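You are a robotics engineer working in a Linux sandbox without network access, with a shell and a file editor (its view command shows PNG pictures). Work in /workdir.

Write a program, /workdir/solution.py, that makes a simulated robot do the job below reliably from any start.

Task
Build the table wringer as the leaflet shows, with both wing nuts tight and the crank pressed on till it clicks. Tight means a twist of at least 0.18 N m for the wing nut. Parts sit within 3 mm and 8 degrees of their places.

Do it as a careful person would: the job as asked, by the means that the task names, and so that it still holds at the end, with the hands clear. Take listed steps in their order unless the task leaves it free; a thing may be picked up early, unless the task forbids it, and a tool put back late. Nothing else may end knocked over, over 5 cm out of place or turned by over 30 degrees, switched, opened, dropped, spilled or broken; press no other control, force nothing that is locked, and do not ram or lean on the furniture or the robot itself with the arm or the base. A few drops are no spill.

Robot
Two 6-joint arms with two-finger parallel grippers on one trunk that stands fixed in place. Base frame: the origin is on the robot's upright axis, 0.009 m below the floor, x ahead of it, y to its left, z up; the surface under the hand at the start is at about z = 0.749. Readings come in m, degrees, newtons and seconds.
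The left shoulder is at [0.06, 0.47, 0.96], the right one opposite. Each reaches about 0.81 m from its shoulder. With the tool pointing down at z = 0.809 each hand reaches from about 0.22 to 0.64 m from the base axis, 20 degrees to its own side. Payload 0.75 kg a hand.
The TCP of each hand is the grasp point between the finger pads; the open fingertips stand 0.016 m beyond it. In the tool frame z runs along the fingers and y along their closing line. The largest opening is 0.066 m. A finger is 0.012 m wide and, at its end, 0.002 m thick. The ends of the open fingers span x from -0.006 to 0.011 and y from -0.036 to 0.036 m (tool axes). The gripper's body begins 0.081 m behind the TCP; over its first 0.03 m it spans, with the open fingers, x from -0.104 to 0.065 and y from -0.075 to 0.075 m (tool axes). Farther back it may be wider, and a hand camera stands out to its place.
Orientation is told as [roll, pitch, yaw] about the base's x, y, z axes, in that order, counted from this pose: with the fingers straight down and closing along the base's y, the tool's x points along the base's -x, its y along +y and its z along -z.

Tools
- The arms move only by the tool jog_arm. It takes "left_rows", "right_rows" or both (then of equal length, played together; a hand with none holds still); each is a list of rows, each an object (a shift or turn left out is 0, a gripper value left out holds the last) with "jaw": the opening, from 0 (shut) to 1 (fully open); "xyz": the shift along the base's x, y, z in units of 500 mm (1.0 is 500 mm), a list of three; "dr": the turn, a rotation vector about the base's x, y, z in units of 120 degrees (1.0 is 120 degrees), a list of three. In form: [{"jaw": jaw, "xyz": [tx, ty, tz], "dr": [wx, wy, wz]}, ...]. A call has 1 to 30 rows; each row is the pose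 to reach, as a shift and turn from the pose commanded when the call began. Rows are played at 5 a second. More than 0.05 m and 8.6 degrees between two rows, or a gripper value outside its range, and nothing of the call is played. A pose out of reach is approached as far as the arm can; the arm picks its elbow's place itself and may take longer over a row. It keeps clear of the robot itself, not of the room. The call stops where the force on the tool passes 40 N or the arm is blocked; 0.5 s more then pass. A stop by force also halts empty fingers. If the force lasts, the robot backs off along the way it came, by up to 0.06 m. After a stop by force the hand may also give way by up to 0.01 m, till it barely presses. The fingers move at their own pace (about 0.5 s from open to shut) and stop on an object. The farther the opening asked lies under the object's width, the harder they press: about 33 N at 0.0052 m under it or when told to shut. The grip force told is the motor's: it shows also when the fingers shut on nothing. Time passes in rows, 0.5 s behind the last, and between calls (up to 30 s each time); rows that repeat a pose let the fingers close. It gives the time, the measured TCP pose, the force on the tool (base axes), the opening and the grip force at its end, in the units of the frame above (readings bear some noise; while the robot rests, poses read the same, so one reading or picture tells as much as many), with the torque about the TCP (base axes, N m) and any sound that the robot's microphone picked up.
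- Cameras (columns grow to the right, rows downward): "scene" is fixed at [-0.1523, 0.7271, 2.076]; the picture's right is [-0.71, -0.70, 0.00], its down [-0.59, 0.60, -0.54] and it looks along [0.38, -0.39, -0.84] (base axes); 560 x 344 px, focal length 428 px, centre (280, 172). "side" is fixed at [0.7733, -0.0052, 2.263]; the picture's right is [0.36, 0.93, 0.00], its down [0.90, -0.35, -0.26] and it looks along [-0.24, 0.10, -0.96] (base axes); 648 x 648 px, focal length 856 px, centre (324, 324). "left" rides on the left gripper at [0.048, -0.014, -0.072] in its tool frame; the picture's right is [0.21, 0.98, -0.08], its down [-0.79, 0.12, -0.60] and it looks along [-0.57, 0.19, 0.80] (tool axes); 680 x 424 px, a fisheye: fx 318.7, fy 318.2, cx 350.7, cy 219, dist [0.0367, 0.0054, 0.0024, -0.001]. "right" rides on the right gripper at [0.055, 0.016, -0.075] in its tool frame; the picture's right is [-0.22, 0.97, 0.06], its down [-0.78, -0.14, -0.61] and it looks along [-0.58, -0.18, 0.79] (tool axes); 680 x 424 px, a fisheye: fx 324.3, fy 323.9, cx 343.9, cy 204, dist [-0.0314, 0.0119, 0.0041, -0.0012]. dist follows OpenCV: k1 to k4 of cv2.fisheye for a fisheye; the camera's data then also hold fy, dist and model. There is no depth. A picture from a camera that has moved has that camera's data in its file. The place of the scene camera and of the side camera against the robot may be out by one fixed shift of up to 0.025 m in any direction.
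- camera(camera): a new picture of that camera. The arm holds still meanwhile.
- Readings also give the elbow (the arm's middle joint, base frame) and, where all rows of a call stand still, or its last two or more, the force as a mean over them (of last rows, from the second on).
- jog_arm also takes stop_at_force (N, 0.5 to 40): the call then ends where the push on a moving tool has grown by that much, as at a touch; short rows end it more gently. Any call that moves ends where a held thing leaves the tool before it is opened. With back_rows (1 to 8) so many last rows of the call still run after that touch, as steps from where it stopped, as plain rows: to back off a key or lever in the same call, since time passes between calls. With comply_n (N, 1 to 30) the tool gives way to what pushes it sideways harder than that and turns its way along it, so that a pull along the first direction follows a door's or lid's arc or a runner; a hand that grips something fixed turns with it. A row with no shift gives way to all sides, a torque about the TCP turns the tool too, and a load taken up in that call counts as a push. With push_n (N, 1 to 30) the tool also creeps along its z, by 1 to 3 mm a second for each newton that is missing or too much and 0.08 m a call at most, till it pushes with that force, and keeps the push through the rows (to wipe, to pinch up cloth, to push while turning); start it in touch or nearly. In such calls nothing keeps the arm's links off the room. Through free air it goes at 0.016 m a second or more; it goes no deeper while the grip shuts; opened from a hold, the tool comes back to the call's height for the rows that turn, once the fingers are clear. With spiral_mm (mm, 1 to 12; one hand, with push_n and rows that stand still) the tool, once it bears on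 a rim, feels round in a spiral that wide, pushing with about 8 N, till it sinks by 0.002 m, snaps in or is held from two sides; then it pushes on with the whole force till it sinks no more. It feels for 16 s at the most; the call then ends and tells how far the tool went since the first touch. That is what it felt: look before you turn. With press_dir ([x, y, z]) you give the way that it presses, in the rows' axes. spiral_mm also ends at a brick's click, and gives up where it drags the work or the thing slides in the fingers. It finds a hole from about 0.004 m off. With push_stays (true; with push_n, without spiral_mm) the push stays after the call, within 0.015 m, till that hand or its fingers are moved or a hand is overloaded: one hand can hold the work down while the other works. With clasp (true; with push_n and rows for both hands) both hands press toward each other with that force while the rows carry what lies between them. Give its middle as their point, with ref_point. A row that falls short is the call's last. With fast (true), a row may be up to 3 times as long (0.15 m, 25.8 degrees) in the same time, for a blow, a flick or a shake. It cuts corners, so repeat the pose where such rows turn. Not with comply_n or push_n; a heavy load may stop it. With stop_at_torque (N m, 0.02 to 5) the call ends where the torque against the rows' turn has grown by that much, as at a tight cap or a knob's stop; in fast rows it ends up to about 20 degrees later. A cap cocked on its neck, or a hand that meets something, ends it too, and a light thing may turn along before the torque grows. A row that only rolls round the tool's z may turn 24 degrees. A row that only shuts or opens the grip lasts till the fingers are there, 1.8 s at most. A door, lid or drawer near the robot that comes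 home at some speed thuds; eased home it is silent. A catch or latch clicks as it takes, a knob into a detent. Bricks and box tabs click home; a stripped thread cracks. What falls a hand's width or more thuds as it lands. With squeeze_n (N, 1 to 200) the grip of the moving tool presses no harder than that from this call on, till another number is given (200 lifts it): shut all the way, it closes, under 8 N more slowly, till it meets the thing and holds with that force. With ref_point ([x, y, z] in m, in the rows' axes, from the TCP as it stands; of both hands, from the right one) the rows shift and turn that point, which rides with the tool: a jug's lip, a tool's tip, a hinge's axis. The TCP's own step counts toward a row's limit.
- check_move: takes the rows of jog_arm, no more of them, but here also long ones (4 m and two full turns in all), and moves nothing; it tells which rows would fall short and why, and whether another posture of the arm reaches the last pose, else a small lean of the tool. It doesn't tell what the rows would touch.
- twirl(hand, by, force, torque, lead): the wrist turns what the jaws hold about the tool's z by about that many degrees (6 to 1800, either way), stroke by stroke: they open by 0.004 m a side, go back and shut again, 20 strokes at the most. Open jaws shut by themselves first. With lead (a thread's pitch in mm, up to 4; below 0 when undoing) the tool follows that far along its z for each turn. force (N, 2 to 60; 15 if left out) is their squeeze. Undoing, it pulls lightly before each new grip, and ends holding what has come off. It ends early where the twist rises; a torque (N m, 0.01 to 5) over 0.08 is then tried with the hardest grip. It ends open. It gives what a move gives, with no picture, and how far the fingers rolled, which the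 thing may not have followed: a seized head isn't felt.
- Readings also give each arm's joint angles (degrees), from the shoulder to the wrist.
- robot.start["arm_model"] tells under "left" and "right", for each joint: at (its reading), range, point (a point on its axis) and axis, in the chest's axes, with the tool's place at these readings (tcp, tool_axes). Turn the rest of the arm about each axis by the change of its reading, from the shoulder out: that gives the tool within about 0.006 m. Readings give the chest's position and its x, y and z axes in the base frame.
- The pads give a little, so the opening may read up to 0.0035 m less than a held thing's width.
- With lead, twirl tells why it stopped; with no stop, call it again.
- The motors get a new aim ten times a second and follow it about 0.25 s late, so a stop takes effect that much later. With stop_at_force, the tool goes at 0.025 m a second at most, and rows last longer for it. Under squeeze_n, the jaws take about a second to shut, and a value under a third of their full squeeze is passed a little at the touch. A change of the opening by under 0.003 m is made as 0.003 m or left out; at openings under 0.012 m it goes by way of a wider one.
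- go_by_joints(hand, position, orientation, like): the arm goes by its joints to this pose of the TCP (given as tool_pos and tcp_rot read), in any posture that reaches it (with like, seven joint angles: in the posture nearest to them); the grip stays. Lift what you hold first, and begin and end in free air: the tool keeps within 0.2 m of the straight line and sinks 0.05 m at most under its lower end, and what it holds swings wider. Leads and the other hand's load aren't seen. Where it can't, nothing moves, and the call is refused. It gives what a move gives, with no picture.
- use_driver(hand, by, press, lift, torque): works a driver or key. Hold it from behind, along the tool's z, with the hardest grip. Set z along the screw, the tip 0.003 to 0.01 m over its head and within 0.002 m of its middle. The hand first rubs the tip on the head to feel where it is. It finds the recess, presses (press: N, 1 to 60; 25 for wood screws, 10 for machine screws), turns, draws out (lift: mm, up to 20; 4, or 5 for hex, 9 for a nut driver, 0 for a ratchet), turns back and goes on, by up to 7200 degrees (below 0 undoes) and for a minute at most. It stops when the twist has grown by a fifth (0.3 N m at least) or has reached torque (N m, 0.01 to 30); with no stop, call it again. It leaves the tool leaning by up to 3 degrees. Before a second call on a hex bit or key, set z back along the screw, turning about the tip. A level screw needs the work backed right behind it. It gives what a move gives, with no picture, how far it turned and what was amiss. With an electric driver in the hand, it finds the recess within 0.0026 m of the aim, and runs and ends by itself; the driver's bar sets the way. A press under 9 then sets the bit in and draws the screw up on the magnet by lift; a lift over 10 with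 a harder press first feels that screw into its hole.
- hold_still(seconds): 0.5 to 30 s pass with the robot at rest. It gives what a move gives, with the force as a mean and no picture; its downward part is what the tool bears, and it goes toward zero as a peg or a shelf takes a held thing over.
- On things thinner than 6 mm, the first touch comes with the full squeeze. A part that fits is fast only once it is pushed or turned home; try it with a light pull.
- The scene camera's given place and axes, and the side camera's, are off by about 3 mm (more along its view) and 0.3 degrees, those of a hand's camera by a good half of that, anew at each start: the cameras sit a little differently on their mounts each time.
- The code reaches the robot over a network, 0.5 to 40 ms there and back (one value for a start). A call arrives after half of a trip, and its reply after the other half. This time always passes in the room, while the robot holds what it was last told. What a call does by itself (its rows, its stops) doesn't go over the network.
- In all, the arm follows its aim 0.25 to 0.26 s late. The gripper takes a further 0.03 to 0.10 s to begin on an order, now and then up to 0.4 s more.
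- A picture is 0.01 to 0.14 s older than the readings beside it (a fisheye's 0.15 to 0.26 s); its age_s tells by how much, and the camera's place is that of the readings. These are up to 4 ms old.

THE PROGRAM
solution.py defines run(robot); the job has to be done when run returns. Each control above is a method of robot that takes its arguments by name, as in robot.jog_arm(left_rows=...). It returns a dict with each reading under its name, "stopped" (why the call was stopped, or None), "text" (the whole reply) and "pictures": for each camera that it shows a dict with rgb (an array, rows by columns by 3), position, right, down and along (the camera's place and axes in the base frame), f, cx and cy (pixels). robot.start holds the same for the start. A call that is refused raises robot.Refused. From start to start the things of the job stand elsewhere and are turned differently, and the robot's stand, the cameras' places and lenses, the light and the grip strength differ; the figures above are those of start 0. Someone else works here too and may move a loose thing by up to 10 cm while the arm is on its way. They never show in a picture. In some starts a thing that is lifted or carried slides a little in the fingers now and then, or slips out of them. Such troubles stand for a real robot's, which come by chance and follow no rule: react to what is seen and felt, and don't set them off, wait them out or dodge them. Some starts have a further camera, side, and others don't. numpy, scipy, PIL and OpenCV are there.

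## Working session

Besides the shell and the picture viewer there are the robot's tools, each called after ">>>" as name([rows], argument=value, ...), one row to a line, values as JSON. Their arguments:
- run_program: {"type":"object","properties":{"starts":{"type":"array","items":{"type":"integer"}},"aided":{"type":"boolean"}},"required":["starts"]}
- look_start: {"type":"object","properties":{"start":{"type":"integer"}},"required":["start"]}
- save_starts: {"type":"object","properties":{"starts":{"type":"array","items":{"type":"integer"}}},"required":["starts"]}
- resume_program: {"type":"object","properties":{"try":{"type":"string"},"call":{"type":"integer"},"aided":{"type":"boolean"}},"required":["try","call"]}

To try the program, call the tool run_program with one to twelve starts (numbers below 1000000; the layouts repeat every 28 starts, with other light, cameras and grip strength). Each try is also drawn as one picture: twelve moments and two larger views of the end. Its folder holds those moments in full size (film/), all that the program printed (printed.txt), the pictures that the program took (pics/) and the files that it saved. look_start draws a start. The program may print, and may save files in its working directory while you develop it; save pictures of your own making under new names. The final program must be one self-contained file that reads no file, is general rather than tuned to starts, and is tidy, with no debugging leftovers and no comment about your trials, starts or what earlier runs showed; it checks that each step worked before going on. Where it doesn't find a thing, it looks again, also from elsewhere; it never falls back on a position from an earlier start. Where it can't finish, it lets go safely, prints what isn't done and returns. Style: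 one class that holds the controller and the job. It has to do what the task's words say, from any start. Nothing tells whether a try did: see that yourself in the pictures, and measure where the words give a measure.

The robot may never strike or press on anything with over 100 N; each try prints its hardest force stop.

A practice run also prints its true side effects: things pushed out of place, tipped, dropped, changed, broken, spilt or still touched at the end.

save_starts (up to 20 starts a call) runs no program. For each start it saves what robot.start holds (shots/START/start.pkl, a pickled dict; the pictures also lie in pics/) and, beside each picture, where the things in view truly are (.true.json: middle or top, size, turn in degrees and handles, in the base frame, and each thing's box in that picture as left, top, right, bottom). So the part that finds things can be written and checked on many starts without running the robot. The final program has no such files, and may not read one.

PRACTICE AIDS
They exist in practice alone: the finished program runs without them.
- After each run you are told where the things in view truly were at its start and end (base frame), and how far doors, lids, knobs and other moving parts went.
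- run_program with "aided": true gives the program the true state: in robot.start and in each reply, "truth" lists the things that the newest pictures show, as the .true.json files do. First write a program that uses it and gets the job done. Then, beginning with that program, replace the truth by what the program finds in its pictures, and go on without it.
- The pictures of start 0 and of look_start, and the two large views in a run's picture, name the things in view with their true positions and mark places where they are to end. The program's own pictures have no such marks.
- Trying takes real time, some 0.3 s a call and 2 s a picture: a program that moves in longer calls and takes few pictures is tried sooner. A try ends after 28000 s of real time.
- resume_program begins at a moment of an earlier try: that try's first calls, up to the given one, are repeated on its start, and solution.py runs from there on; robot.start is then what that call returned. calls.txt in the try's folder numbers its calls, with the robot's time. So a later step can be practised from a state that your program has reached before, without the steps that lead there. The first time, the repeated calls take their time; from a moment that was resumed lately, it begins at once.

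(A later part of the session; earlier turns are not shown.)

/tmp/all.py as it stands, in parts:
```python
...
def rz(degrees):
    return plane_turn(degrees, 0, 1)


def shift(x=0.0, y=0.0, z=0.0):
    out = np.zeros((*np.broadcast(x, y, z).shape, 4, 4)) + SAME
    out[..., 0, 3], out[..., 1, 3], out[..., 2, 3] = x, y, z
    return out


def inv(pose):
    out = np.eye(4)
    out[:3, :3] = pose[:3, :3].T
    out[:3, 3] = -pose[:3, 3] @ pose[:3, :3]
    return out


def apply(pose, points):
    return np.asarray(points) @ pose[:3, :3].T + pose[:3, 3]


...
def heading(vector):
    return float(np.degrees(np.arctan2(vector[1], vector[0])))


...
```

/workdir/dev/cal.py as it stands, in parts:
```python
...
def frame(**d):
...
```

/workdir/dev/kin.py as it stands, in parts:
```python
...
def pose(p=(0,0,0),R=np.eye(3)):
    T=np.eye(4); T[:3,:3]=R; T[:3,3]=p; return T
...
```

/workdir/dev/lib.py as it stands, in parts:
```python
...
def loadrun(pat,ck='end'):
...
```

```bash
cd /workdir/dev && ./tl 047_start0 815 818 886 966 && python - <<'E'
from lib import *
J,V,seen=loadrun('047_start0')
f=[o for m,x in seen for o in x if 'frame' in o['name']]
print(f[0]); print(J.scale)
F=shift(*f[0]['centre'][:2],f[0]['foot_top_z'][0])@rz(heading(J.frame.pose[:3,0]))
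print(heading(J.frame.pose[:3,0]))
np.set_printoptions(precision=1,suppress=True)
for n,x in seen:
    s=''
    for o in x:
        if 'cream' in o['name'] or 'crank' in o['name'] or 'frame' in o['name']: s+=' %s %s y%s t%s|'%(o['name'][:6],apply(inv(F),np.array(o['centre']))*1e3,o['yaw'],o['tilt'])
    if 810<n<925 or 960<n<1083: print(n,s)
E
```

```text
{'name': 'green wringer frame', 'centre': [0.445, 0.377, 0.851], 'size': [0.309, 0.135, 0.205], 'yaw': 137.0, 'tilt': 0, 'foot_top_z': [0.749, 0.954]}
0.9936655104536564
136.79737816155136
811  green  [  0.   0. 102.] y137.0 t0| cream  [11.4  1.1 81. ] y-133.0 t90| green  [-239.8  452.5   48. ] y-145.0 t85|
812  green  [  0.   0. 102.] y137.0 t0| cream  [11.4  1.1 81. ] y-133.0 t90| green  [-239.8  452.5   48. ] y-145.0 t85|
813  green  [  0.   0. 102.] y137.0 t0| cream  [11.4  1.1 81. ] y-133.0 t90| green  [266.6  -3.4 148. ] y-133.0 t91|
814  green  [  0.   0. 102.] y137.0 t0| cream  [11.4  1.1 81. ] y-133.0 t90| green  [266.6  -3.4 117. ] y-133.0 t91|
815  green  [  0.   0. 102.] y137.0 t0| cream  [11.4  1.1 81. ] y-133.0 t90| green  [266.6  -3.4 117. ] y-133.0 t91|
816  green  [  0.   0. 102.] y137.0 t0| cream  [11.4  1.1 81. ] y-133.0 t90| green  [242.8  26.3  93. ] y-133.0 t93|
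817  green  [  0.   0. 102.] y137.0 t0| cream  [11.4  1.1 81. ] y-133.0 t90| green  [238.5  26.5  94. ] y-133.0 t92|
818  green  [  0.   0. 102.] y137.0 t0| cream  [11.4  1.1 81. ] y-133.0 t90| green  [238.5  26.5  94. ] y-133.0 t92|
819  green  [  0.   0. 102.] y137.0 t0| cream  [11.4  1.1 81. ] y-133.0 t90| green  [234.3  26.6  92. ] y-134.0 t93|
820  green  [  0.   0. 102.] y137.0 t0| cream  [11.4  1.1 81. ] y-133.0 t90| green  [228.6  26.8  93. ] y-134.0 t93|
821  green  [  0.   0. 102.] y137.0 t0| cream  [11.4  1.1 81. ] y-133.0 t90| green  [226.6  29.   92. ] y-134.0 t93|
822  green  [  0.   0. 102.] y137.0 t0| cream  [11.4  1.1 81. ] y-133.0 t90| green  [223.  27.  93.] y-134.0 t93|
823  green  [  0.   0. 102.] y137.0 t0| cream  [11.4  1.1 81. ] y-133.0 t90| green  [220.8  26.3  92. ] y-134.0 t93|
824  green  [  0.   0. 102.] y137.0 t0| cream  [10.6  0.4 81. ] y-133.0 t90| green  [220.2  27.   92. ] y-134.0 t94|
825  green  [  0.   0. 102.] y137.0 t0| cream  [ 9.9  1.1 81. ] y-133.0 t90| green  [219.5  27.8  91. ] y-133.0 t95|
826  green  [  0.   0. 102.] y137.0 t0| cream  [ 9.9  1.1 81. ] y-133.0 t90| green  [220.2  28.5  91. ] y-133.0 t96|
827  green  [  0.   0. 102.] y137.0 t0| cream  [ 9.9  1.1 81. ] y-133.0 t90| green  [220.2  29.9  91. ] y-133.0 t96|
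828  green  [  0.   0. 102.] y137.0 t0| cream  [ 9.9  1.1 81. ] y-133.0 t90| green  [219.6  30.6  89. ] y-133.0 t97|
829  green  [  0.   0. 102.] y137.0 t0| cream  [ 9.9  1.1 81. ] y-133.0 t90| green  [219.6  30.6  89. ] y-133.0 t97|
830  green  [  0.   0. 102.] y137.0 t0| cream  [ 9.9  1.1 81. ] y-133.0 t90| green  [218.8  28.5  89. ] y-133.0 t97|
831  green  [  0.   0. 102.] y137.0 t0| cream  [ 9.9  1.1 81. ] y-133.0 t90| green  [249.3  31.1  88. ] y-133.0 t97|
832  green  [  0.   0. 102.] y137.0 t0| cream  [ 9.9  1.1 81. ] y-133.0 t90| green  [264.6   1.6 110. ] y-134.0 t97|
833  green  [  0.   0. 102.] y137.0 t0| cream  [ 9.9  1.1 81. ] y-133.0 t90| green  [264.6   1.6 110. ] y-134.0 t97|
834  green  [  0.   0. 102.] y137.0 t0| cream  [ 9.9  1.1 81. ] y-133.0 t90| green  [243.5  27.   94. ] y-134.0 t93|
835  green  [  0.   0. 102.] y137.0 t0| cream  [ 9.9  1.1 81. ] y-133.0 t90| green  [236.4  27.2  93. ] y-133.0 t93|
836  green  [  0.   0. 102.] y137.0 t0| cream  [ 9.9  1.1 81. ] y-133.0 t90| green  [236.4  27.2  93. ] y-133.0 t93|
837  green  [  0.   0. 102.] y137.0 t0| cream  [ 9.9  1.1 81. ] y-133.0 t90| green  [232.2  28.8  94. ] y-133.0 t92|
838  green  [  0.   0. 102.] y137.0 t0| cream  [ 9.9  1.1 81. ] y-133.0 t90| green  [228.6  25.4  92. ] y-133.0 t92|
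839  green  [  0.   0. 102.] y137.0 t0| cream  [ 9.9  1.1 81. ] y-133.0 t90| green  [226.6  29.   94. ] y-133.0 t92|
840  green  [  0.   0. 102.] y137.0 t0| cream  [ 9.9  1.1 81. ] y-133.0 t90| green  [222.3  27.7  92. ] y-133.0 t92|
841  green  [  0.   0. 102.] y137.0 t0| cream  [ 9.9  1.1 81. ] y-133.0 t90| green  [219.4  26.4  92. ] y-133.0 t92|
842  green  [  0.   0. 102.] y137.0 t0| cream  [ 9.9  1.1 81. ] y-133.0 t90| green  [218.7  27.1  92. ] y-132.0 t92|
843  green  [  0.   0. 102.] y137.0 t0| cream  [ 9.9  1.1 81. ] y-133.0 t90| green  [219.5  29.2  91. ] y-132.0 t94|
844  green  [  0.   0. 102.] y137.0 t0| cream  [ 9.9  1.1 81. ] y-133.0 t90| green  [218.9  32.7  89. ] y-131.0 t96|
845  green  [  0.   0. 102.] y137.0 t0| cream  [ 9.9  1.1 81. ] y-133.0 t90| green  [217.5  31.4  89. ] y-131.0 t97|
846  green  [  0.   0. 102.] y137.0 t0| cream  [ 9.2  0.4 81. ] y-133.0 t90| green  [217.6  34.2  89. ] y-130.0 t98|
847  green  [  0.   0. 102.] y137.0 t0| cream  [ 9.2  0.4 81. ] y-133.0 t90| green  [218.3  36.3  88. ] y-131.0 t98|
848  green  [  0.   0. 102.] y137.0 t0| cream  [ 9.2  0.4 81. ] y-133.0 t90| green  [218.4  39.1  88. ] y-131.0 t98|
849  green  [  0.   0. 102.] y137.0 t0| cream  [ 9.2  0.4 81. ] y-133.0 t90| green  [248.9  40.3  88. ] y-131.0 t98|
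850  green  [  0.   0. 102.] y137.0 t0| cream  [ 9.2  0.4 81. ] y-133.0 t90| green  [261.9   3.1 110. ] y-131.0 t98|
851  green  [  0.   0. 102.] y137.0 t0| cream  [ 9.2  0.4 81. ] y-133.0 t90| green  [261.9   3.1 110. ] y-131.0 t98|
852  green  [  0.   0. 102.] y137.0 t0| cream  [ 9.2  0.4 81. ] y-133.0 t90| green  [245.   28.4  94. ] y-131.0 t92|
853  green  [  0.   0. 102.] y137.0 t0| cream  [ 9.2  0.4 81. ] y-133.0 t90| green  [237.1  26.5  95. ] y-131.0 t92|
854  green  [  0.   0. 102.] y137.0 t0| cream  [ 9.2  0.4 81. ] y-133.0 t90| green  [237.1  26.5  95. ] y-131.0 t92|
855  green  [  0.   0. 102.] y137.0 t0| cream  [ 9.2  0.4 81. ] y-133.0 t90| green  [233.   29.5  94. ] y-131.0 t91|
856  green  [  0.   0. 102.] y137.0 t0| cream  [ 9.2  0.4 81. ] y-133.0 t90| green  [229.3  26.1  94. ] y-131.0 t92|
857  green  [  0.   0. 102.] y137.0 t0| cream  [ 9.2  0.4 81. ] y-133.0 t90| green  [226.6  29.   93. ] y-131.0 t92|
858  green  [  0.   0. 102.] y137.0 t0| cream  [ 9.2  0.4 81. ] y-133.0 t90| green  [223.  27.  94.] y-131.0 t91|
859  green  [  0.   0. 102.] y137.0 t0| cream  [ 9.2  0.4 81. ] y-133.0 t90| green  [218.1  27.8  94. ] y-131.0 t92|
860  green  [  0.   0. 102.] y137.0 t0| cream  [ 9.2  0.4 81. ] y-133.0 t90| green  [217.4  28.6  93. ] y-131.0 t92|
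861  green  [  0.   0. 102.] y137.0 t0| cream  [ 9.2  0.4 81. ] y-133.0 t90| green  [215.2  27.9  93. ] y-130.0 t92|
862  green  [  0.   0. 102.] y137.0 t0| cream  [ 9.2  0.4 81. ] y-133.0 t90| green  [215.2  27.9  93. ] y-130.0 t93|
863  green  [  0.   0. 102.] y137.0 t0| cream  [ 9.2  0.4 81. ] y-133.0 t90| green  [214.6  28.6  93. ] y-130.0 t93|
864  green  [  0.   0. 102.] y137.0 t0| cream  [ 9.2  0.4 81. ] y-133.0 t90| green  [215.2  27.9  93. ] y-130.0 t93|
865  green  [  0.   0. 102.] y137.0 t0| cream  [ 9.2  0.4 81. ] y-133.0 t90| green  [214.6  28.6  92. ] y-130.0 t93|
866  green  [  0.   0. 102.] y137.0 t0| cream  [ 9.2  0.4 81. ] y-133.0 t90| green  [212.4  28.   92. ] y-130.0 t93|
867  green  [  0.   0. 102.] y137.0 t0| cream  [ 9.2  0.4 81. ] y-133.0 t90| green  [245.   29.8  91. ] y-130.0 t93|
868  green  [  0.   0. 102.] y137.0 t0| cream  [ 9.2  0.4 81. ] y-133.0 t90| green  [245.   29.8  91. ] y-130.0 t93|
869  green  [  0.   0. 102.] y137.0 t0| cream  [ 9.2  0.4 81. ] y-133.0 t90| green  [280.  -93.7  37. ] y-166.0 t96|
870  green  [  0.   0. 102.] y137.0 t0| cream  [ 9.2  0.4 81. ] y-133.0 t90| green  [ 283.3 -101.6   23. ] y-166.0 t96|
871  green  [  0.   0. 102.] y137.0 t0| cream  [ 9.2  0.4 81. ] y-133.0 t90| green  [283.4 -98.7  13. ] y-167.0 t92|
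872  green  [  0.   0. 102.] y137.0 t0| cream  [ 9.2  0.4 81. ] y-133.0 t90| green  [283.5 -97.3  13. ] y-167.0 t86|
873  green  [  0.   0. 102.] y137.0 t0| cream  [ 9.2  0.4 81. ] y-133.0 t90| green  [283.5 -97.3  13. ] y-167.0 t86|
874  green  [  0.   0. 102.] y137.0 t0| cream  [ 9.2  0.4 81. ] y-133.0 t90| green  [283.5 -97.3  13. ] y-167.0 t86|
875  green  [  0.   0. 102.] y137.0 t0| cream  [ 9.2  0.4 81. ] y-133.0 t90| green  [283.5 -97.3  13. ] y-167.0 t86|
876  green  [  0.   0. 102.] y137.0 t0| cream  [ 9.2  0.4 81. ] y-133.0 t90| green  [283.5 -97.3  13. ] y-167.0 t86|
877  green  [  0.   0. 102.] y137.0 t0| cream  [ 9.2  0.4 81. ] y-133.0 t90| green  [283.5 -97.3  13. ] y-167.0 t86|
878  green  [  0.   0. 102.] y137.0 t0| cream  [ 9.2  0.4 81. ] y-133.0 t90| green  [283.5 -97.3  13. ] y-167.0 t86|
879  green  [  0.   0. 102.] y137.0 t0| cream  [ 9.2  0.4 81. ] y-133.0 t90| green  [283.4 -98.7  13. ] y-169.0 t86|
880  green  [  0.   0. 102.] y137.0 t0| cream  [ 9.2  0.4 81. ] y-133.0 t90| green  [ 284.7 -101.6   59. ] y-169.0 t86|
881  green  [  0.   0. 102.] y137.0 t0| cream  [ 9.2  0.4 81. ] y-133.0 t90| green  [ 284.7 -101.6   59. ] y-169.0 t86|
882  green  [  0.   0. 102.] y137.0 t0| cream  [ 9.2  0.4 81. ] y-133.0 t90| green  [266.1   1.6 113. ] y-133.0 t91|
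883  green  [  0.   0. 102.] y137.0 t0| cream  [ 9.2  0.4 81. ] y-133.0 t90| green  [266.1   1.6 113. ] y-133.0 t91|
884  green  [  0.   0. 102.] y137.0 t0| cream  [ 9.2  0.4 81. ] y-133.0 t90| green  [242.8  26.3  90. ] y-134.0 t93|
885  green  [  0.   0. 102.] y137.0 t0| cream  [ 9.2  0.4 81. ] y-133.0 t90| green  [236.3  24.4  90. ] y-134.0 t93|
886  green  [  0.   0. 102.] y137.0 t0| cream  [ 9.2  0.4 81. ] y-133.0 t90| green  [236.3  24.4  90. ] y-134.0 t93|
887  green  [  0.   0. 102.] y137.0 t0| cream  [ 9.2  0.4 81. ] y-133.0 t90| green  [232.2  26.   91. ] y-134.0 t92|
888  green  [  0.   0. 102.] y137.0 t0| cream  [ 9.2  0.4 81. ] y-133.0 t90| green  [228.6  26.8  91. ] y-134.0 t92|
889  green  [  0.   0. 102.] y137.0 t0| cream  [ 9.2  0.4 81. ] y-133.0 t90| green  [226.5  26.1  91. ] y-134.0 t92|
890  green  [  0.   0. 102.] y137.0 t0| cream  [ 9.2  0.4 81. ] y-133.0 t90| green  [222.3  26.3  91. ] y-134.0 t93|
891  green  [  0.   0. 102.] y137.0 t0| cream  [ 9.2  0.4 81. ] y-133.0 t90| green  [220.2  27.   91. ] y-134.0 t93|
892  green  [  0.   0. 102.] y137.0 t0| cream  [ 9.2  0.4 81. ] y-133.0 t90| green  [218.7  25.7  91. ] y-134.0 t94|
893  green  [  0.   0. 102.] y137.0 t0| cream  [ 8.5  1.1 81. ] y-133.0 t90| green  [217.3  27.1  90. ] y-133.0 t96|
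894  green  [  0.   0. 102.] y137.0 t0| cream  [ 8.5  1.1 81. ] y-133.0 t90| green  [215.9  27.2  91. ] y-133.0 t96|
895  green  [  0.   0. 102.] y137.0 t0| cream  [ 8.5  1.1 81. ] y-133.0 t90| green  [213.8  26.5  91. ] y-134.0 t96|
896  green  [  0.   0. 102.] y137.0 t0| cream  [ 8.5  1.1 81. ] y-133.0 t90| green  [210.2  25.9  91. ] y-134.0 t96|
897  green  [  0.   0. 102.] y137.0 t0| cream  [ 8.5  1.1 81. ] y-133.0 t90| green  [207.4  26.   91. ] y-134.0 t96|
898  green  [  0.   0. 102.] y137.0 t0| cream  [ 8.5  1.1 81. ] y-133.0 t90| green  [207.4  26.   91. ] y-134.0 t96|
899  green  [  0.   0. 102.] y137.0 t0| cream  [ 8.5  1.1 81. ] y-133.0 t90| green  [206.   26.1  92. ] y-134.0 t95|
900  green  [  0.   0. 102.] y137.0 t0| cream  [ 8.5  1.1 81. ] y-133.0 t90| green  [205.3  25.4  92. ] y-134.0 t95|
901  green  [  0.   0. 102.] y137.0 t0| cream  [ 8.5  1.1 81. ] y-133.0 t90| green  [205.3  25.4  92. ] y-134.0 t95|
902  green  [  0.   0. 102.] y137.0 t0| cream  [ 8.5  1.1 81. ] y-133.0 t90| green  [204.6  26.1  92. ] y-134.0 t95|
903  green  [  0.   0. 102.] y137.0 t0| cream  [ 8.5  1.1 81. ] y-133.0 t90| green  [204.6  26.1  92. ] y-134.0 t95|
904  green  [  0.   0. 102.] y137.0 t0| cream  [ 8.5  1.1 81. ] y-133.0 t90| green  [203.8  25.4  92. ] y-134.0 t95|
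905  green  [  0.   0. 102.] y137.0 t0| cream  [ 8.5  1.1 81. ] y-133.0 t90| green  [202.4  25.5  92. ] y-134.0 t94|
906  green  [  0.   0. 102.] y137.0 t0| cream  [ 8.5  1.1 81. ] y-133.0 t90| green  [202.4  25.5  93. ] y-134.0 t94|
907  green  [  0.   0. 102.] y137.0 t0| cream  [ 8.5  1.1 81. ] y-133.0 t90| green  [202.4  25.5  93. ] y-134.0 t94|
908  green  [  0.   0. 102.] y137.0 t0| cream  [ 7.8  0.5 81. ] y-133.0 t90| green  [201.7  24.8  93. ] y-134.0 t93|
909  green  [  0.   0. 102.] y137.0 t0| cream  [ 7.8  0.5 81. ] y-133.0 t90| green  [201.7  24.8  93. ] y-134.0 t93|
910  green  [  0.   0. 102.] y137.0 t0| cream  [ 7.8  0.5 81. ] y-133.0 t90| green  [204.9 -29.8  13. ] y35.0 t86|
911  green  [  0.   0. 102.] y137.0 t0| cream  [ 7.8  0.5 81. ] y-133.0 t90| green  [204.9 -29.8  13. ] y35.0 t86|
912  green  [  0.   0. 102.] y137.0 t0| cream  [ 7.8  0.5 81. ] y-133.0 t90| green  [204.9 -29.8  13. ] y35.0 t86|
913  green  [  0.   0. 102.] y137.0 t0| cream  [ 7.8  0.5 81. ] y-133.0 t90| green  [204.9 -29.8  13. ] y35.0 t86|
914  green  [  0.   0. 102.] y137.0 t0| cream  [ 7.8  0.5 81. ] y-133.0 t90| green  [204.9 -29.8  13. ] y35.0 t86|
915  green  [  0.   0. 102.] y137.0 t0| cream  [ 7.8  0.5 81. ] y-133.0 t90| green  [204.9 -29.8  13. ] y35.0 t86|
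916  green  [  0.   0. 102.] y137.0 t0| cream  [ 7.8  0.5 81. ] y-133.0 t90| green  [204.9 -29.8  13. ] y35.0 t86|
917  green  [  0.   0. 102.] y137.0 t0| cream  [ 7.8  0.5 81. ] y-133.0 t90| green  [204.9 -29.8  13. ] y35.0 t86|
918  green  [  0.   0. 102.] y137.0 t0| cream  [ 7.8  0.5 81. ] y-133.0 t90| green  [204.9 -29.8  13. ] y35.0 t86|
919  green  [  0.   0. 102.] y137.0 t0| cream  [ 7.8  0.5 81. ] y-133.0 t90| green  [204.9 -29.8  13. ] y35.0 t86|
920  green  [  0.   0. 102.] y137.0 t0| cream  [ 7.8  0.5 81. ] y-133.0 t90| green  [204.9 -29.8  13. ] y35.0 t86|
921  green  [  0.   0. 102.] y137.0 t0| cream  [ 7.8  0.5 81. ] y-133.0 t90| green  [204.9 -29.8  13. ] y35.0 t86|
922  green  [  0.   0. 102.] y137.0 t0| cream  [ 7.8  0.5 81. ] y-133.0 t90| green  [204.9 -29.8  13. ] y35.0 t86|
923  green  [  0.   0. 102.] y137.0 t0| cream  [ 7.8  0.5 81. ] y-133.0 t90| green  [204.9 -29.8  13. ] y35.0 t86|
924  green  [  0.   0. 102.] y137.0 t0| cream  [ 7.8  0.5 81. ] y-133.0 t90| green  [204.9 -29.8  13. ] y35.0 t86|
961  green  [  0.   0. 102.] y137.0 t0| cream  [ 7.8  0.5 81. ] y-133.0 t90| green  [ 398.9 -115.1   57. ] y-80.0 t89|
962  green  [  0.   0. 102.] y137.0 t0| cream  [ 7.8  0.5 81. ] y-133.0 t90| green  [264.9 -35.2  77. ] y45.0 t91|
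963  green  [  0.   0. 102.] y137.0 t0| cream  [ 7.8  0.5 81. ] y-133.0 t90| green  [264.9 -35.2  77. ] y45.0 t91|
964  green  [  0.   0. 102.] y137.0 t0| cream  [ 7.8  0.5 81. ] y-133.0 t90| green  [243.  -10.5  53. ] y44.0 t92|
965  green  [  0.   0. 102.] y137.0 t0| cream  [ 7.8  0.5 81. ] y-133.0 t90| green  [238.1  -9.6  54. ] y44.0 t93|
966  green  [  0.   0. 102.] y137.0 t0| cream  [ 7.8  0.5 81. ] y-133.0 t90| green  [238.1  -9.6  54. ] y44.0 t93|
967  green  [  0.   0. 102.] y137.0 t0| cream  [ 7.8  0.5 81. ] y-133.0 t90| green  [233.1 -11.6  55. ] y45.0 t92|
968  green  [  0.   0. 102.] y137.0 t0| cream  [ 7.8  0.5 81. ] y-133.0 t90| green  [228.9 -11.4  54. ] y45.0 t92|
969  green  [  0.   0. 102.] y137.0 t0| cream  [ 7.8  0.5 81. ] y-133.0 t90| green  [225.3 -10.6  55. ] y45.0 t93|
970  green  [  0.   0. 102.] y137.0 t0| cream  [ 7.8  0.5 81. ] y-133.0 t90| green  [222.5 -10.5  55. ] y44.0 t93|
971  green  [  0.   0. 102.] y137.0 t0| cream  [ 7.8  0.5 81. ] y-133.0 t90| green  [216.9 -10.3  55. ] y44.0 t93|
972  green  [  0.   0. 102.] y137.0 t0| cream  [ 7.8  0.5 81. ] y-133.0 t90| green  [216.9 -10.3  55. ] y45.0 t93|
973  green  [  0.   0. 102.] y137.0 t0| cream  [ 7.8  0.5 81. ] y-133.0 t90| green  [216.1 -11.   55. ] y45.0 t93|
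974  green  [  0.   0. 102.] y137.0 t0| cream  [ 7.8  0.5 81. ] y-133.0 t90| green  [215.5 -10.3  55. ] y45.0 t94|
975  green  [  0.   0. 102.] y137.0 t0| cream  [ 7.8  0.5 81. ] y-133.0 t90| green  [216.9  -8.9  55. ] y45.0 t94|
976  green  [  0.   0. 102.] y137.0 t0| cream  [ 7.8  0.5 81. ] y-133.0 t90| green  [216.9  -8.9  54. ] y45.0 t94|
977  green  [  0.   0. 102.] y137.0 t0| cream  [ 7.8  0.5 81. ] y-133.0 t90| green  [217.   -4.7  54. ] y45.0 t94|
978  green  [  0.   0. 102.] y137.0 t0| cream  [ 7.8  0.5 81. ] y-133.0 t90| green  [217.8  -2.6  54. ] y45.0 t94|
979  green  [  0.   0. 102.] y137.0 t0| cream  [ 7.8  0.5 81. ] y-133.0 t90| green  [249.7  -0.1  55. ] y45.0 t94|
980  green  [  0.   0. 102.] y137.0 t0| cream  [ 7.8  0.5 81. ] y-133.0 t90| green  [263.5 -35.2  75. ] y44.0 t94|
981  green  [  0.   0. 102.] y137.0 t0| cream  [ 7.8  0.5 81. ] y-133.0 t90| green  [263.5 -35.2  75. ] y44.0 t94|
982  green  [  0.   0. 102.] y137.0 t0| cream  [ 7.8  0.5 81. ] y-133.0 t90| green  [243.1  -9.   53. ] y44.0 t93|
983  green  [  0.   0. 102.] y137.0 t0| cream  [ 7.8  0.5 81. ] y-133.0 t90| green  [237.3 -11.7  54. ] y45.0 t93|
984  green  [  0.   0. 102.] y137.0 t0| cream  [ 7.8  0.5 81. ] y-133.0 t90| green  [237.3 -11.7  54. ] y45.0 t93|
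985  green  [  0.   0. 102.] y137.0 t0| cream  [ 7.8  0.5 81. ] y-133.0 t90| green  [231.  -10.8  53. ] y45.0 t92|
986  green  [  0.   0. 102.] y137.0 t0| cream  [ 7.8  0.5 81. ] y-133.0 t90| green  [228.2 -10.7  52. ] y45.0 t93|
987  green  [  0.   0. 102.] y137.0 t0| cream  [ 7.8  0.5 81. ] y-133.0 t90| green  [226.  -11.3  53. ] y44.0 t93|
988  green  [  0.   0. 102.] y137.0 t0| cream  [ 7.8  0.5 81. ] y-133.0 t90| green  [221.8 -11.2  52. ] y44.0 t93|
989  green  [  0.   0. 102.] y137.0 t0| cream  [ 7.8  0.5 81. ] y-133.0 t90| green  [217.6  -9.7  53. ] y45.0 t93|
990  green  [  0.   0. 102.] y137.0 t0| cream  [ 7.8  0.5 81. ] y-133.0 t90| green  [217.7  -6.8  54. ] y45.0 t93|
991  green  [  0.   0. 102.] y137.0 t0| cream  [ 7.1  1.2 81. ] y-133.0 t90| green  [217.   -7.5  54. ] y45.0 t93|
992  green  [  0.   0. 102.] y137.0 t0| cream  [ 7.1  1.2 81. ] y-133.0 t90| green  [217.6  -8.2  55. ] y46.0 t93|
993  green  [  0.   0. 102.] y137.0 t0| cream  [ 7.1  1.2 81. ] y-133.0 t90| green  [217.7  -5.4  54. ] y45.0 t93|
994  green  [  0.   0. 102.] y137.0 t0| cream  [ 7.1  1.2 81. ] y-133.0 t90| green  [217.   -4.7  54. ] y45.0 t93|
995  green  [  0.   0. 102.] y137.0 t0| cream  [ 7.1  1.2 81. ] y-133.0 t90| green  [217.8  -2.6  53. ] y45.0 t93|
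996  green  [  0.   0. 102.] y137.0 t0| cream  [ 7.1  1.2 81. ] y-133.0 t90| green  [217.2  -0.4  54. ] y45.0 t93|
997  green  [  0.   0. 102.] y137.0 t0| cream  [ 7.1  1.2 81. ] y-133.0 t90| green  [247.    2.9  55. ] y46.0 t92|
998  green  [  0.   0. 102.] y137.0 t0| cream  [ 7.1  1.2 81. ] y-133.0 t90| green  [264.2 -34.5  77. ] y45.0 t93|
999  green  [  0.   0. 102.] y137.0 t0| cream  [ 7.1  1.2 81. ] y-133.0 t90| green  [264.2 -34.5  77. ] y45.0 t93|
1000  green  [  0.   0. 102.] y137.0 t0| cream  [ 7.1  1.2 81. ] y-133.0 t90| green  [244.4 -11.9  55. ] y44.0 t93|
1001  green  [  0.   0. 102.] y137.0 t0| cream  [ 7.1  1.2 81. ] y-133.0 t90| green  [238.8 -10.3  55. ] y45.0 t93|
1002  green  [  0.   0. 102.] y137.0 t0| cream  [ 7.1  1.2 81. ] y-133.0 t90| green  [238.8 -10.3  55. ] y45.0 t93|
1003  green  [  0.   0. 102.] y137.0 t0| cream  [ 7.1  1.2 81. ] y-133.0 t90| green  [233.1 -11.6  54. ] y45.0 t92|
1004  green  [  0.   0. 102.] y137.0 t0| cream  [ 7.1  1.2 81. ] y-133.0 t90| green  [228.9 -10.   55. ] y45.0 t92|
1005  green  [  0.   0. 102.] y137.0 t0| cream  [ 7.1  1.2 81. ] y-133.0 t90| green  [225.4  -9.2  56. ] y46.0 t92|
1006  green  [  0.   0. 102.] y137.0 t0| cream  [ 7.1  1.2 81. ] y-133.0 t90| green  [223.9 -10.6  56. ] y45.0 t92|
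1007  green  [  0.   0. 102.] y137.0 t0| cream  [ 7.1  1.2 81. ] y-133.0 t90| green  [219.  -11.1  55. ] y45.0 t92|
1008  green  [  0.   0. 102.] y137.0 t0| cream  [ 7.1  1.2 81. ] y-133.0 t90| green  [218.3  -9.   56. ] y44.0 t93|
1009  green  [  0.   0. 102.] y137.0 t0| cream  [ 7.1  1.2 81. ] y-133.0 t90| green  [218.4  -7.6  55. ] y44.0 t93|
1010  green  [  0.   0. 102.] y137.0 t0| cream  [ 7.1  1.2 81. ] y-133.0 t90| green  [217.7  -6.8  56. ] y44.0 t93|
1011  green  [  0.   0. 102.] y137.0 t0| cream  [ 7.1  1.2 81. ] y-133.0 t90| green  [217.7  -5.4  56. ] y45.0 t92|
1012  green  [  0.   0. 102.] y137.0 t0| cream  [ 7.1  1.2 81. ] y-133.0 t90| green  [217.8  -4.   55. ] y45.0 t92|
1013  green  [  0.   0. 102.] y137.0 t0| cream  [ 7.1  1.2 81. ] y-133.0 t90| green  [217.1  -3.3  56. ] y45.0 t92|
1014  green  [  0.   0. 102.] y137.0 t0| cream  [ 7.1  1.2 81. ] y-133.0 t90| green  [217.1  -1.9  56. ] y45.0 t92|
1015  green  [  0.   0. 102.] y137.0 t0| cream  [ 7.1  1.2 81. ] y-133.0 t90| green  [216.4  -1.1  56. ] y45.0 t93|
1016  green  [  0.   0. 102.] y137.0 t0| cream  [ 6.4  0.5 81. ] y-133.0 t90| green  [217.1  -1.9  56. ] y45.0 t93|
1017  green  [  0.   0. 102.] y137.0 t0| cream  [ 6.4  0.5 81. ] y-133.0 t90| green  [217.2  -0.4  56. ] y44.0 t93|
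1018  green  [  0.   0. 102.] y137.0 t0| cream  [ 6.4  0.5 81. ] y-133.0 t90| green  [249.   -0.7  55. ] y44.0 t93|
1019  green  [  0.   0. 102.] y137.0 t0| cream  [ 6.4  0.5 81. ] y-133.0 t90| green  [249.   -0.7  55. ] y44.0 t93|
1020  green  [  0.   0. 102.] y137.0 t0| cream  [ 6.4  0.5 81. ] y-133.0 t90| green  [253.1 -94.3  35. ] y-129.0 t96|
1021  green  [  0.   0. 102.] y137.0 t0| cream  [ 6.4  0.5 81. ] y-133.0 t90| green  [250.2 -98.4  23. ] y-129.0 t96|
1022  green  [  0.   0. 102.] y137.0 t0| cream  [ 6.4  0.5 81. ] y-133.0 t90| green  [251.6 -97.   13. ] y-129.0 t94|
1023  green  [  0.   0. 102.] y137.0 t0| cream  [ 6.4  0.5 81. ] y-133.0 t90| green  [252.4 -94.9  13. ] y-129.0 t86|
1024  green  [  0.   0. 102.] y137.0 t0| cream  [ 6.4  0.5 81. ] y-133.0 t90| green  [252.4 -94.9  13. ] y-129.0 t86|
1025  green  [  0.   0. 102.] y137.0 t0| cream  [ 6.4  0.5 81. ] y-133.0 t90| green  [252.4 -94.9  13. ] y-129.0 t86|
1026  green  [  0.   0. 102.] y137.0 t0| cream  [ 6.4  0.5 81. ] y-133.0 t90| green  [252.4 -94.9  13. ] y-129.0 t86|
1027  green  [  0.   0. 102.] y137.0 t0| cream  [ 6.4  0.5 81. ] y-133.0 t90| green  [252.4 -94.9  13. ] y-129.0 t86|
1028  green  [  0.   0. 102.] y137.0 t0| cream  [ 6.4  0.5 81. ] y-133.0 t90| green  [252.4 -94.9  13. ] y-129.0 t86|
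1029  green  [  0.   0. 102.] y137.0 t0| cream  [ 6.4  0.5 81. ] y-133.0 t90| green  [252.4 -94.9  13. ] y-129.0 t86|
1030  green  [  0.   0. 102.] y137.0 t0| cream  [ 6.4  0.5 81. ] y-133.0 t90| green  [252.4 -96.4  13. ] y-128.0 t86|
1031  green  [  0.   0. 102.] y137.0 t0| cream  [ 6.4  0.5 81. ] y-133.0 t90| green  [251.  -96.3  56. ] y-127.0 t86|
1032  green  [  0.   0. 102.] y137.0 t0| cream  [ 6.4  0.5 81. ] y-133.0 t90| green  [251.  -96.3  56. ] y-127.0 t86|
1033  green  [  0.   0. 102.] y137.0 t0| cream  [ 6.4  0.5 81. ] y-133.0 t90| green  [264.9 -33.8  78. ] y45.0 t91|
1034  green  [  0.   0. 102.] y137.0 t0| cream  [ 6.4  0.5 81. ] y-133.0 t90| green  [264.9 -33.8  78. ] y45.0 t91|
1035  green  [  0.   0. 102.] y137.0 t0| cream  [ 6.4  0.5 81. ] y-133.0 t90| green  [242.9 -14.7  56. ] y45.0 t91|
1036  green  [  0.   0. 102.] y137.0 t0| cream  [ 6.4  0.5 81. ] y-133.0 t90| green  [238.  -13.8  54. ] y45.0 t92|
1037  green  [  0.   0. 102.] y137.0 t0| cream  [ 6.4  0.5 81. ] y-133.0 t90| green  [238.  -13.8  54. ] y45.0 t92|
1038  green  [  0.   0. 102.] y137.0 t0| cream  [ 6.4  0.5 81. ] y-133.0 t90| green  [233.7 -15.1  56. ] y44.0 t93|
1039  green  [  0.   0. 102.] y137.0 t0| cream  [ 6.4  0.5 81. ] y-133.0 t90| green  [230.2 -12.9  55. ] y45.0 t92|
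1040  green  [  0.   0. 102.] y137.0 t0| cream  [ 6.4  0.5 81. ] y-133.0 t90| green  [225.9 -15.6  55. ] y45.0 t92|
1041  green  [  0.   0. 102.] y137.0 t0| cream  [ 6.4  0.5 81. ] y-133.0 t90| green  [224.6 -11.3  54. ] y44.0 t92|
1042  green  [  0.   0. 102.] y137.0 t0| cream  [ 6.4  0.5 81. ] y-133.0 t90| green  [217.4 -15.3  55. ] y44.0 t93|
1043  green  [  0.   0. 102.] y137.0 t0| cream  [ 6.4  0.5 81. ] y-133.0 t90| green  [213.9 -13.1  56. ] y44.0 t93|
1044  green  [  0.   0. 102.] y137.0 t0| cream  [ 6.4  0.5 81. ] y-133.0 t90| green  [209.8 -11.5  56. ] y44.0 t93|
1045  green  [  0.   0. 102.] y137.0 t0| cream  [ 6.4  0.5 81. ] y-133.0 t90| green  [206.2 -12.1  56. ] y44.0 t93|
1046  green  [  0.   0. 102.] y137.0 t0| cream  [ 6.4  0.5 81. ] y-133.0 t90| green  [203.4 -12.   56. ] y44.0 t93|
1047  green  [  0.   0. 102.] y137.0 t0| cream  [ 5.7  1.2 81. ] y-133.0 t90| green  [199.8 -12.6  56. ] y44.0 t93|
1048  green  [  0.   0. 102.] y137.0 t0| cream  [ 5.7  1.2 81. ] y-133.0 t90| green  [198.4 -12.6  56. ] y44.0 t93|
1049  green  [  0.   0. 102.] y137.0 t0| cream  [ 5.7  1.2 81. ] y-133.0 t90| green  [200.3   1.5  49. ] y-52.0 t98|
1050  green  [  0.   0. 102.] y137.0 t0| cream  [ 5.7  1.2 81. ] y-133.0 t90| green  [200.3   1.5  49. ] y-52.0 t98|
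1051  green  [  0.   0. 102.] y137.0 t0| cream  [ 5.7  1.2 81. ] y-133.0 t90| green  [200.3   1.5  49. ] y-52.0 t98|
1052  green  [  0.   0. 102.] y137.0 t0| cream  [ 5.7  1.2 81. ] y-133.0 t90| green  [200.3   1.5  49. ] y-52.0 t98|
1053  green  [  0.   0. 102.] y137.0 t0| cream  [ 5.7  1.2 81. ] y-133.0 t90| green  [200.3   1.5  49. ] y-52.0 t98|
1054  green  [  0.   0. 102.] y137.0 t0| cream  [ 5.7  1.2 81. ] y-133.0 t90| green  [200.3   1.5  49. ] y-52.0 t98|
1055  green  [  0.   0. 102.] y137.0 t0| cream  [ 5.7  1.2 81. ] y-133.0 t90| green  [200.3   1.5  49. ] y-52.0 t98|
1056  green  [  0.   0. 102.] y137.0 t0| cream  [ 5.7  1.2 81. ] y-133.0 t90| green  [200.3   1.5  49. ] y-52.0 t98|
1057  green  [  0.   0. 102.] y137.0 t0| cream  [ 5.7  1.2 81. ] y-133.0 t90| green  [200.3   1.5  49. ] y-52.0 t98|
1058  green  [  0.   0. 102.] y137.0 t0| cream  [ 5.7  1.2 81. ] y-133.0 t90| green  [200.3   1.5  49. ] y-52.0 t98|
1059  green  [  0.   0. 102.] y137.0 t0| cream  [ 5.7  1.2 81. ] y-133.0 t90| green  [200.3   1.5  49. ] y-52.0 t98|
1060  green  [  0.   0. 102.] y137.0 t0| cream  [ 5.7  1.2 81. ] y-133.0 t90| green  [200.3   1.5  49. ] y-52.0 t98|
1061  green  [  0.   0. 102.] y137.0 t0| cream  [ 5.7  1.2 81. ] y-133.0 t90| green  [200.3   1.5  49. ] y-52.0 t98|
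1062  green  [  0.   0. 102.] y137.0 t0| cream  [ 5.7  1.2 81. ] y-133.0 t90| green  [200.3   1.5  49. ] y-52.0 t98|
1063  green  [  0.   0. 102.] y137.0 t0| cream  [ 5.7  1.2 81. ] y-133.0 t90| green  [200.2   0.1  49. ] y-45.0 t98|
1064  green  [  0.   0. 102.] y137.0 t0| cream  [ 5.7  1.2 81. ] y-133.0 t90| green  [200.2   0.1  49. ] y-45.0 t98|
1065  green  [  0.   0. 102.] y137.0 t0| cream  [ 5.7  1.2 81. ] y-133.0 t90| green  [197.4   0.2  52. ] y-87.0 t92|
1066  green  [  0.   0. 102.] y137.0 t0| cream  [ 5.7  1.2 81. ] y-133.0 t90| green  [197.4   0.2  52. ] y-87.0 t92|
1067  green  [  0.   0. 102.] y137.0 t0| cream  [ 5.7  1.2 81. ] y-133.0 t90| green  [197.4   0.2  52. ] y-87.0 t92|
1068  green  [  0.   0. 102.] y137.0 t0| cream  [ 5.7  1.2 81. ] y-133.0 t90| green  [197.4   0.2  52. ] y-87.0 t92|
1069  green  [  0.   0. 102.] y137.0 t0| cream  [ 5.7  1.2 81. ] y-133.0 t90| green  [197.4   0.2  52. ] y-87.0 t92|
1070  green  [  0.   0. 102.] y137.0 t0| cream  [ 5.7  1.2 81. ] y-133.0 t90| green  [197.4   0.2  52. ] y-87.0 t92|
1071  green  [  0.   0. 102.] y137.0 t0| cream  [ 5.7  1.2 81. ] y-133.0 t90| green  [197.4   0.2  52. ] y-87.0 t92|
1072  green  [  0.   0. 102.] y137.0 t0| cream  [ 5.7  1.2 81. ] y-133.0 t90| green  [197.4   0.2  52. ] y-87.0 t92|
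1073  green  [  0.   0. 102.] y137.0 t0| cream  [ 5.7  1.2 81. ] y-133.0 t90| green  [197.4   0.2  52. ] y-87.0 t92|
1074  green  [  0.   0. 102.] y137.0 t0| cream  [ 5.7  1.2 81. ] y-133.0 t90| green  [197.4   0.2  52. ] y-70.0 t92|
1075  green  [  0.   0. 102.] y137.0 t0| cream  [ 3.6  0.6 81. ] y-133.0 t90| green  [192.5   1.   53. ] y-132.0 t90|
1076  green  [  0.   0. 102.] y137.0 t0| cream  [ 3.6  0.6 81. ] y-133.0 t90| green  [193.1   0.3  53. ] y-128.0 t90|
1077  green  [  0.   0. 102.] y137.0 t0| cream  [ 3.6  0.6 81. ] y-133.0 t90| green  [193.1   0.3  54. ] y-133.0 t90|
1078  green  [  0.   0. 102.] y137.0 t0| cream  [ 3.6  0.6 81. ] y-133.0 t90| green  [193.1   0.3  54. ] y-133.0 t90|
1079  green  [  0.   0. 102.] y137.0 t0| cream  [ 3.6  0.6 81. ] y-133.0 t90| green  [193.1   0.3  54. ] y-133.0 t90|
1080  green  [  0.   0. 102.] y137.0 t0| cream  [ 3.6  0.6 81. ] y-133.0 t90| green  [193.1   0.3  54. ] y-133.0 t90|
1081  green  [  0.   0. 102.] y137.0 t0| cream  [ 3.6  0.6 81. ] y-133.0 t90| green  [193.1   0.3  54. ] y-133.0 t90|
1082  green  [  0.   0. 102.] y137.0 t0| cream  [ 3.6  0.6 81. ] y-133.0 t90| green  [193.1   0.3  54. ] y-133.0 t90|
```

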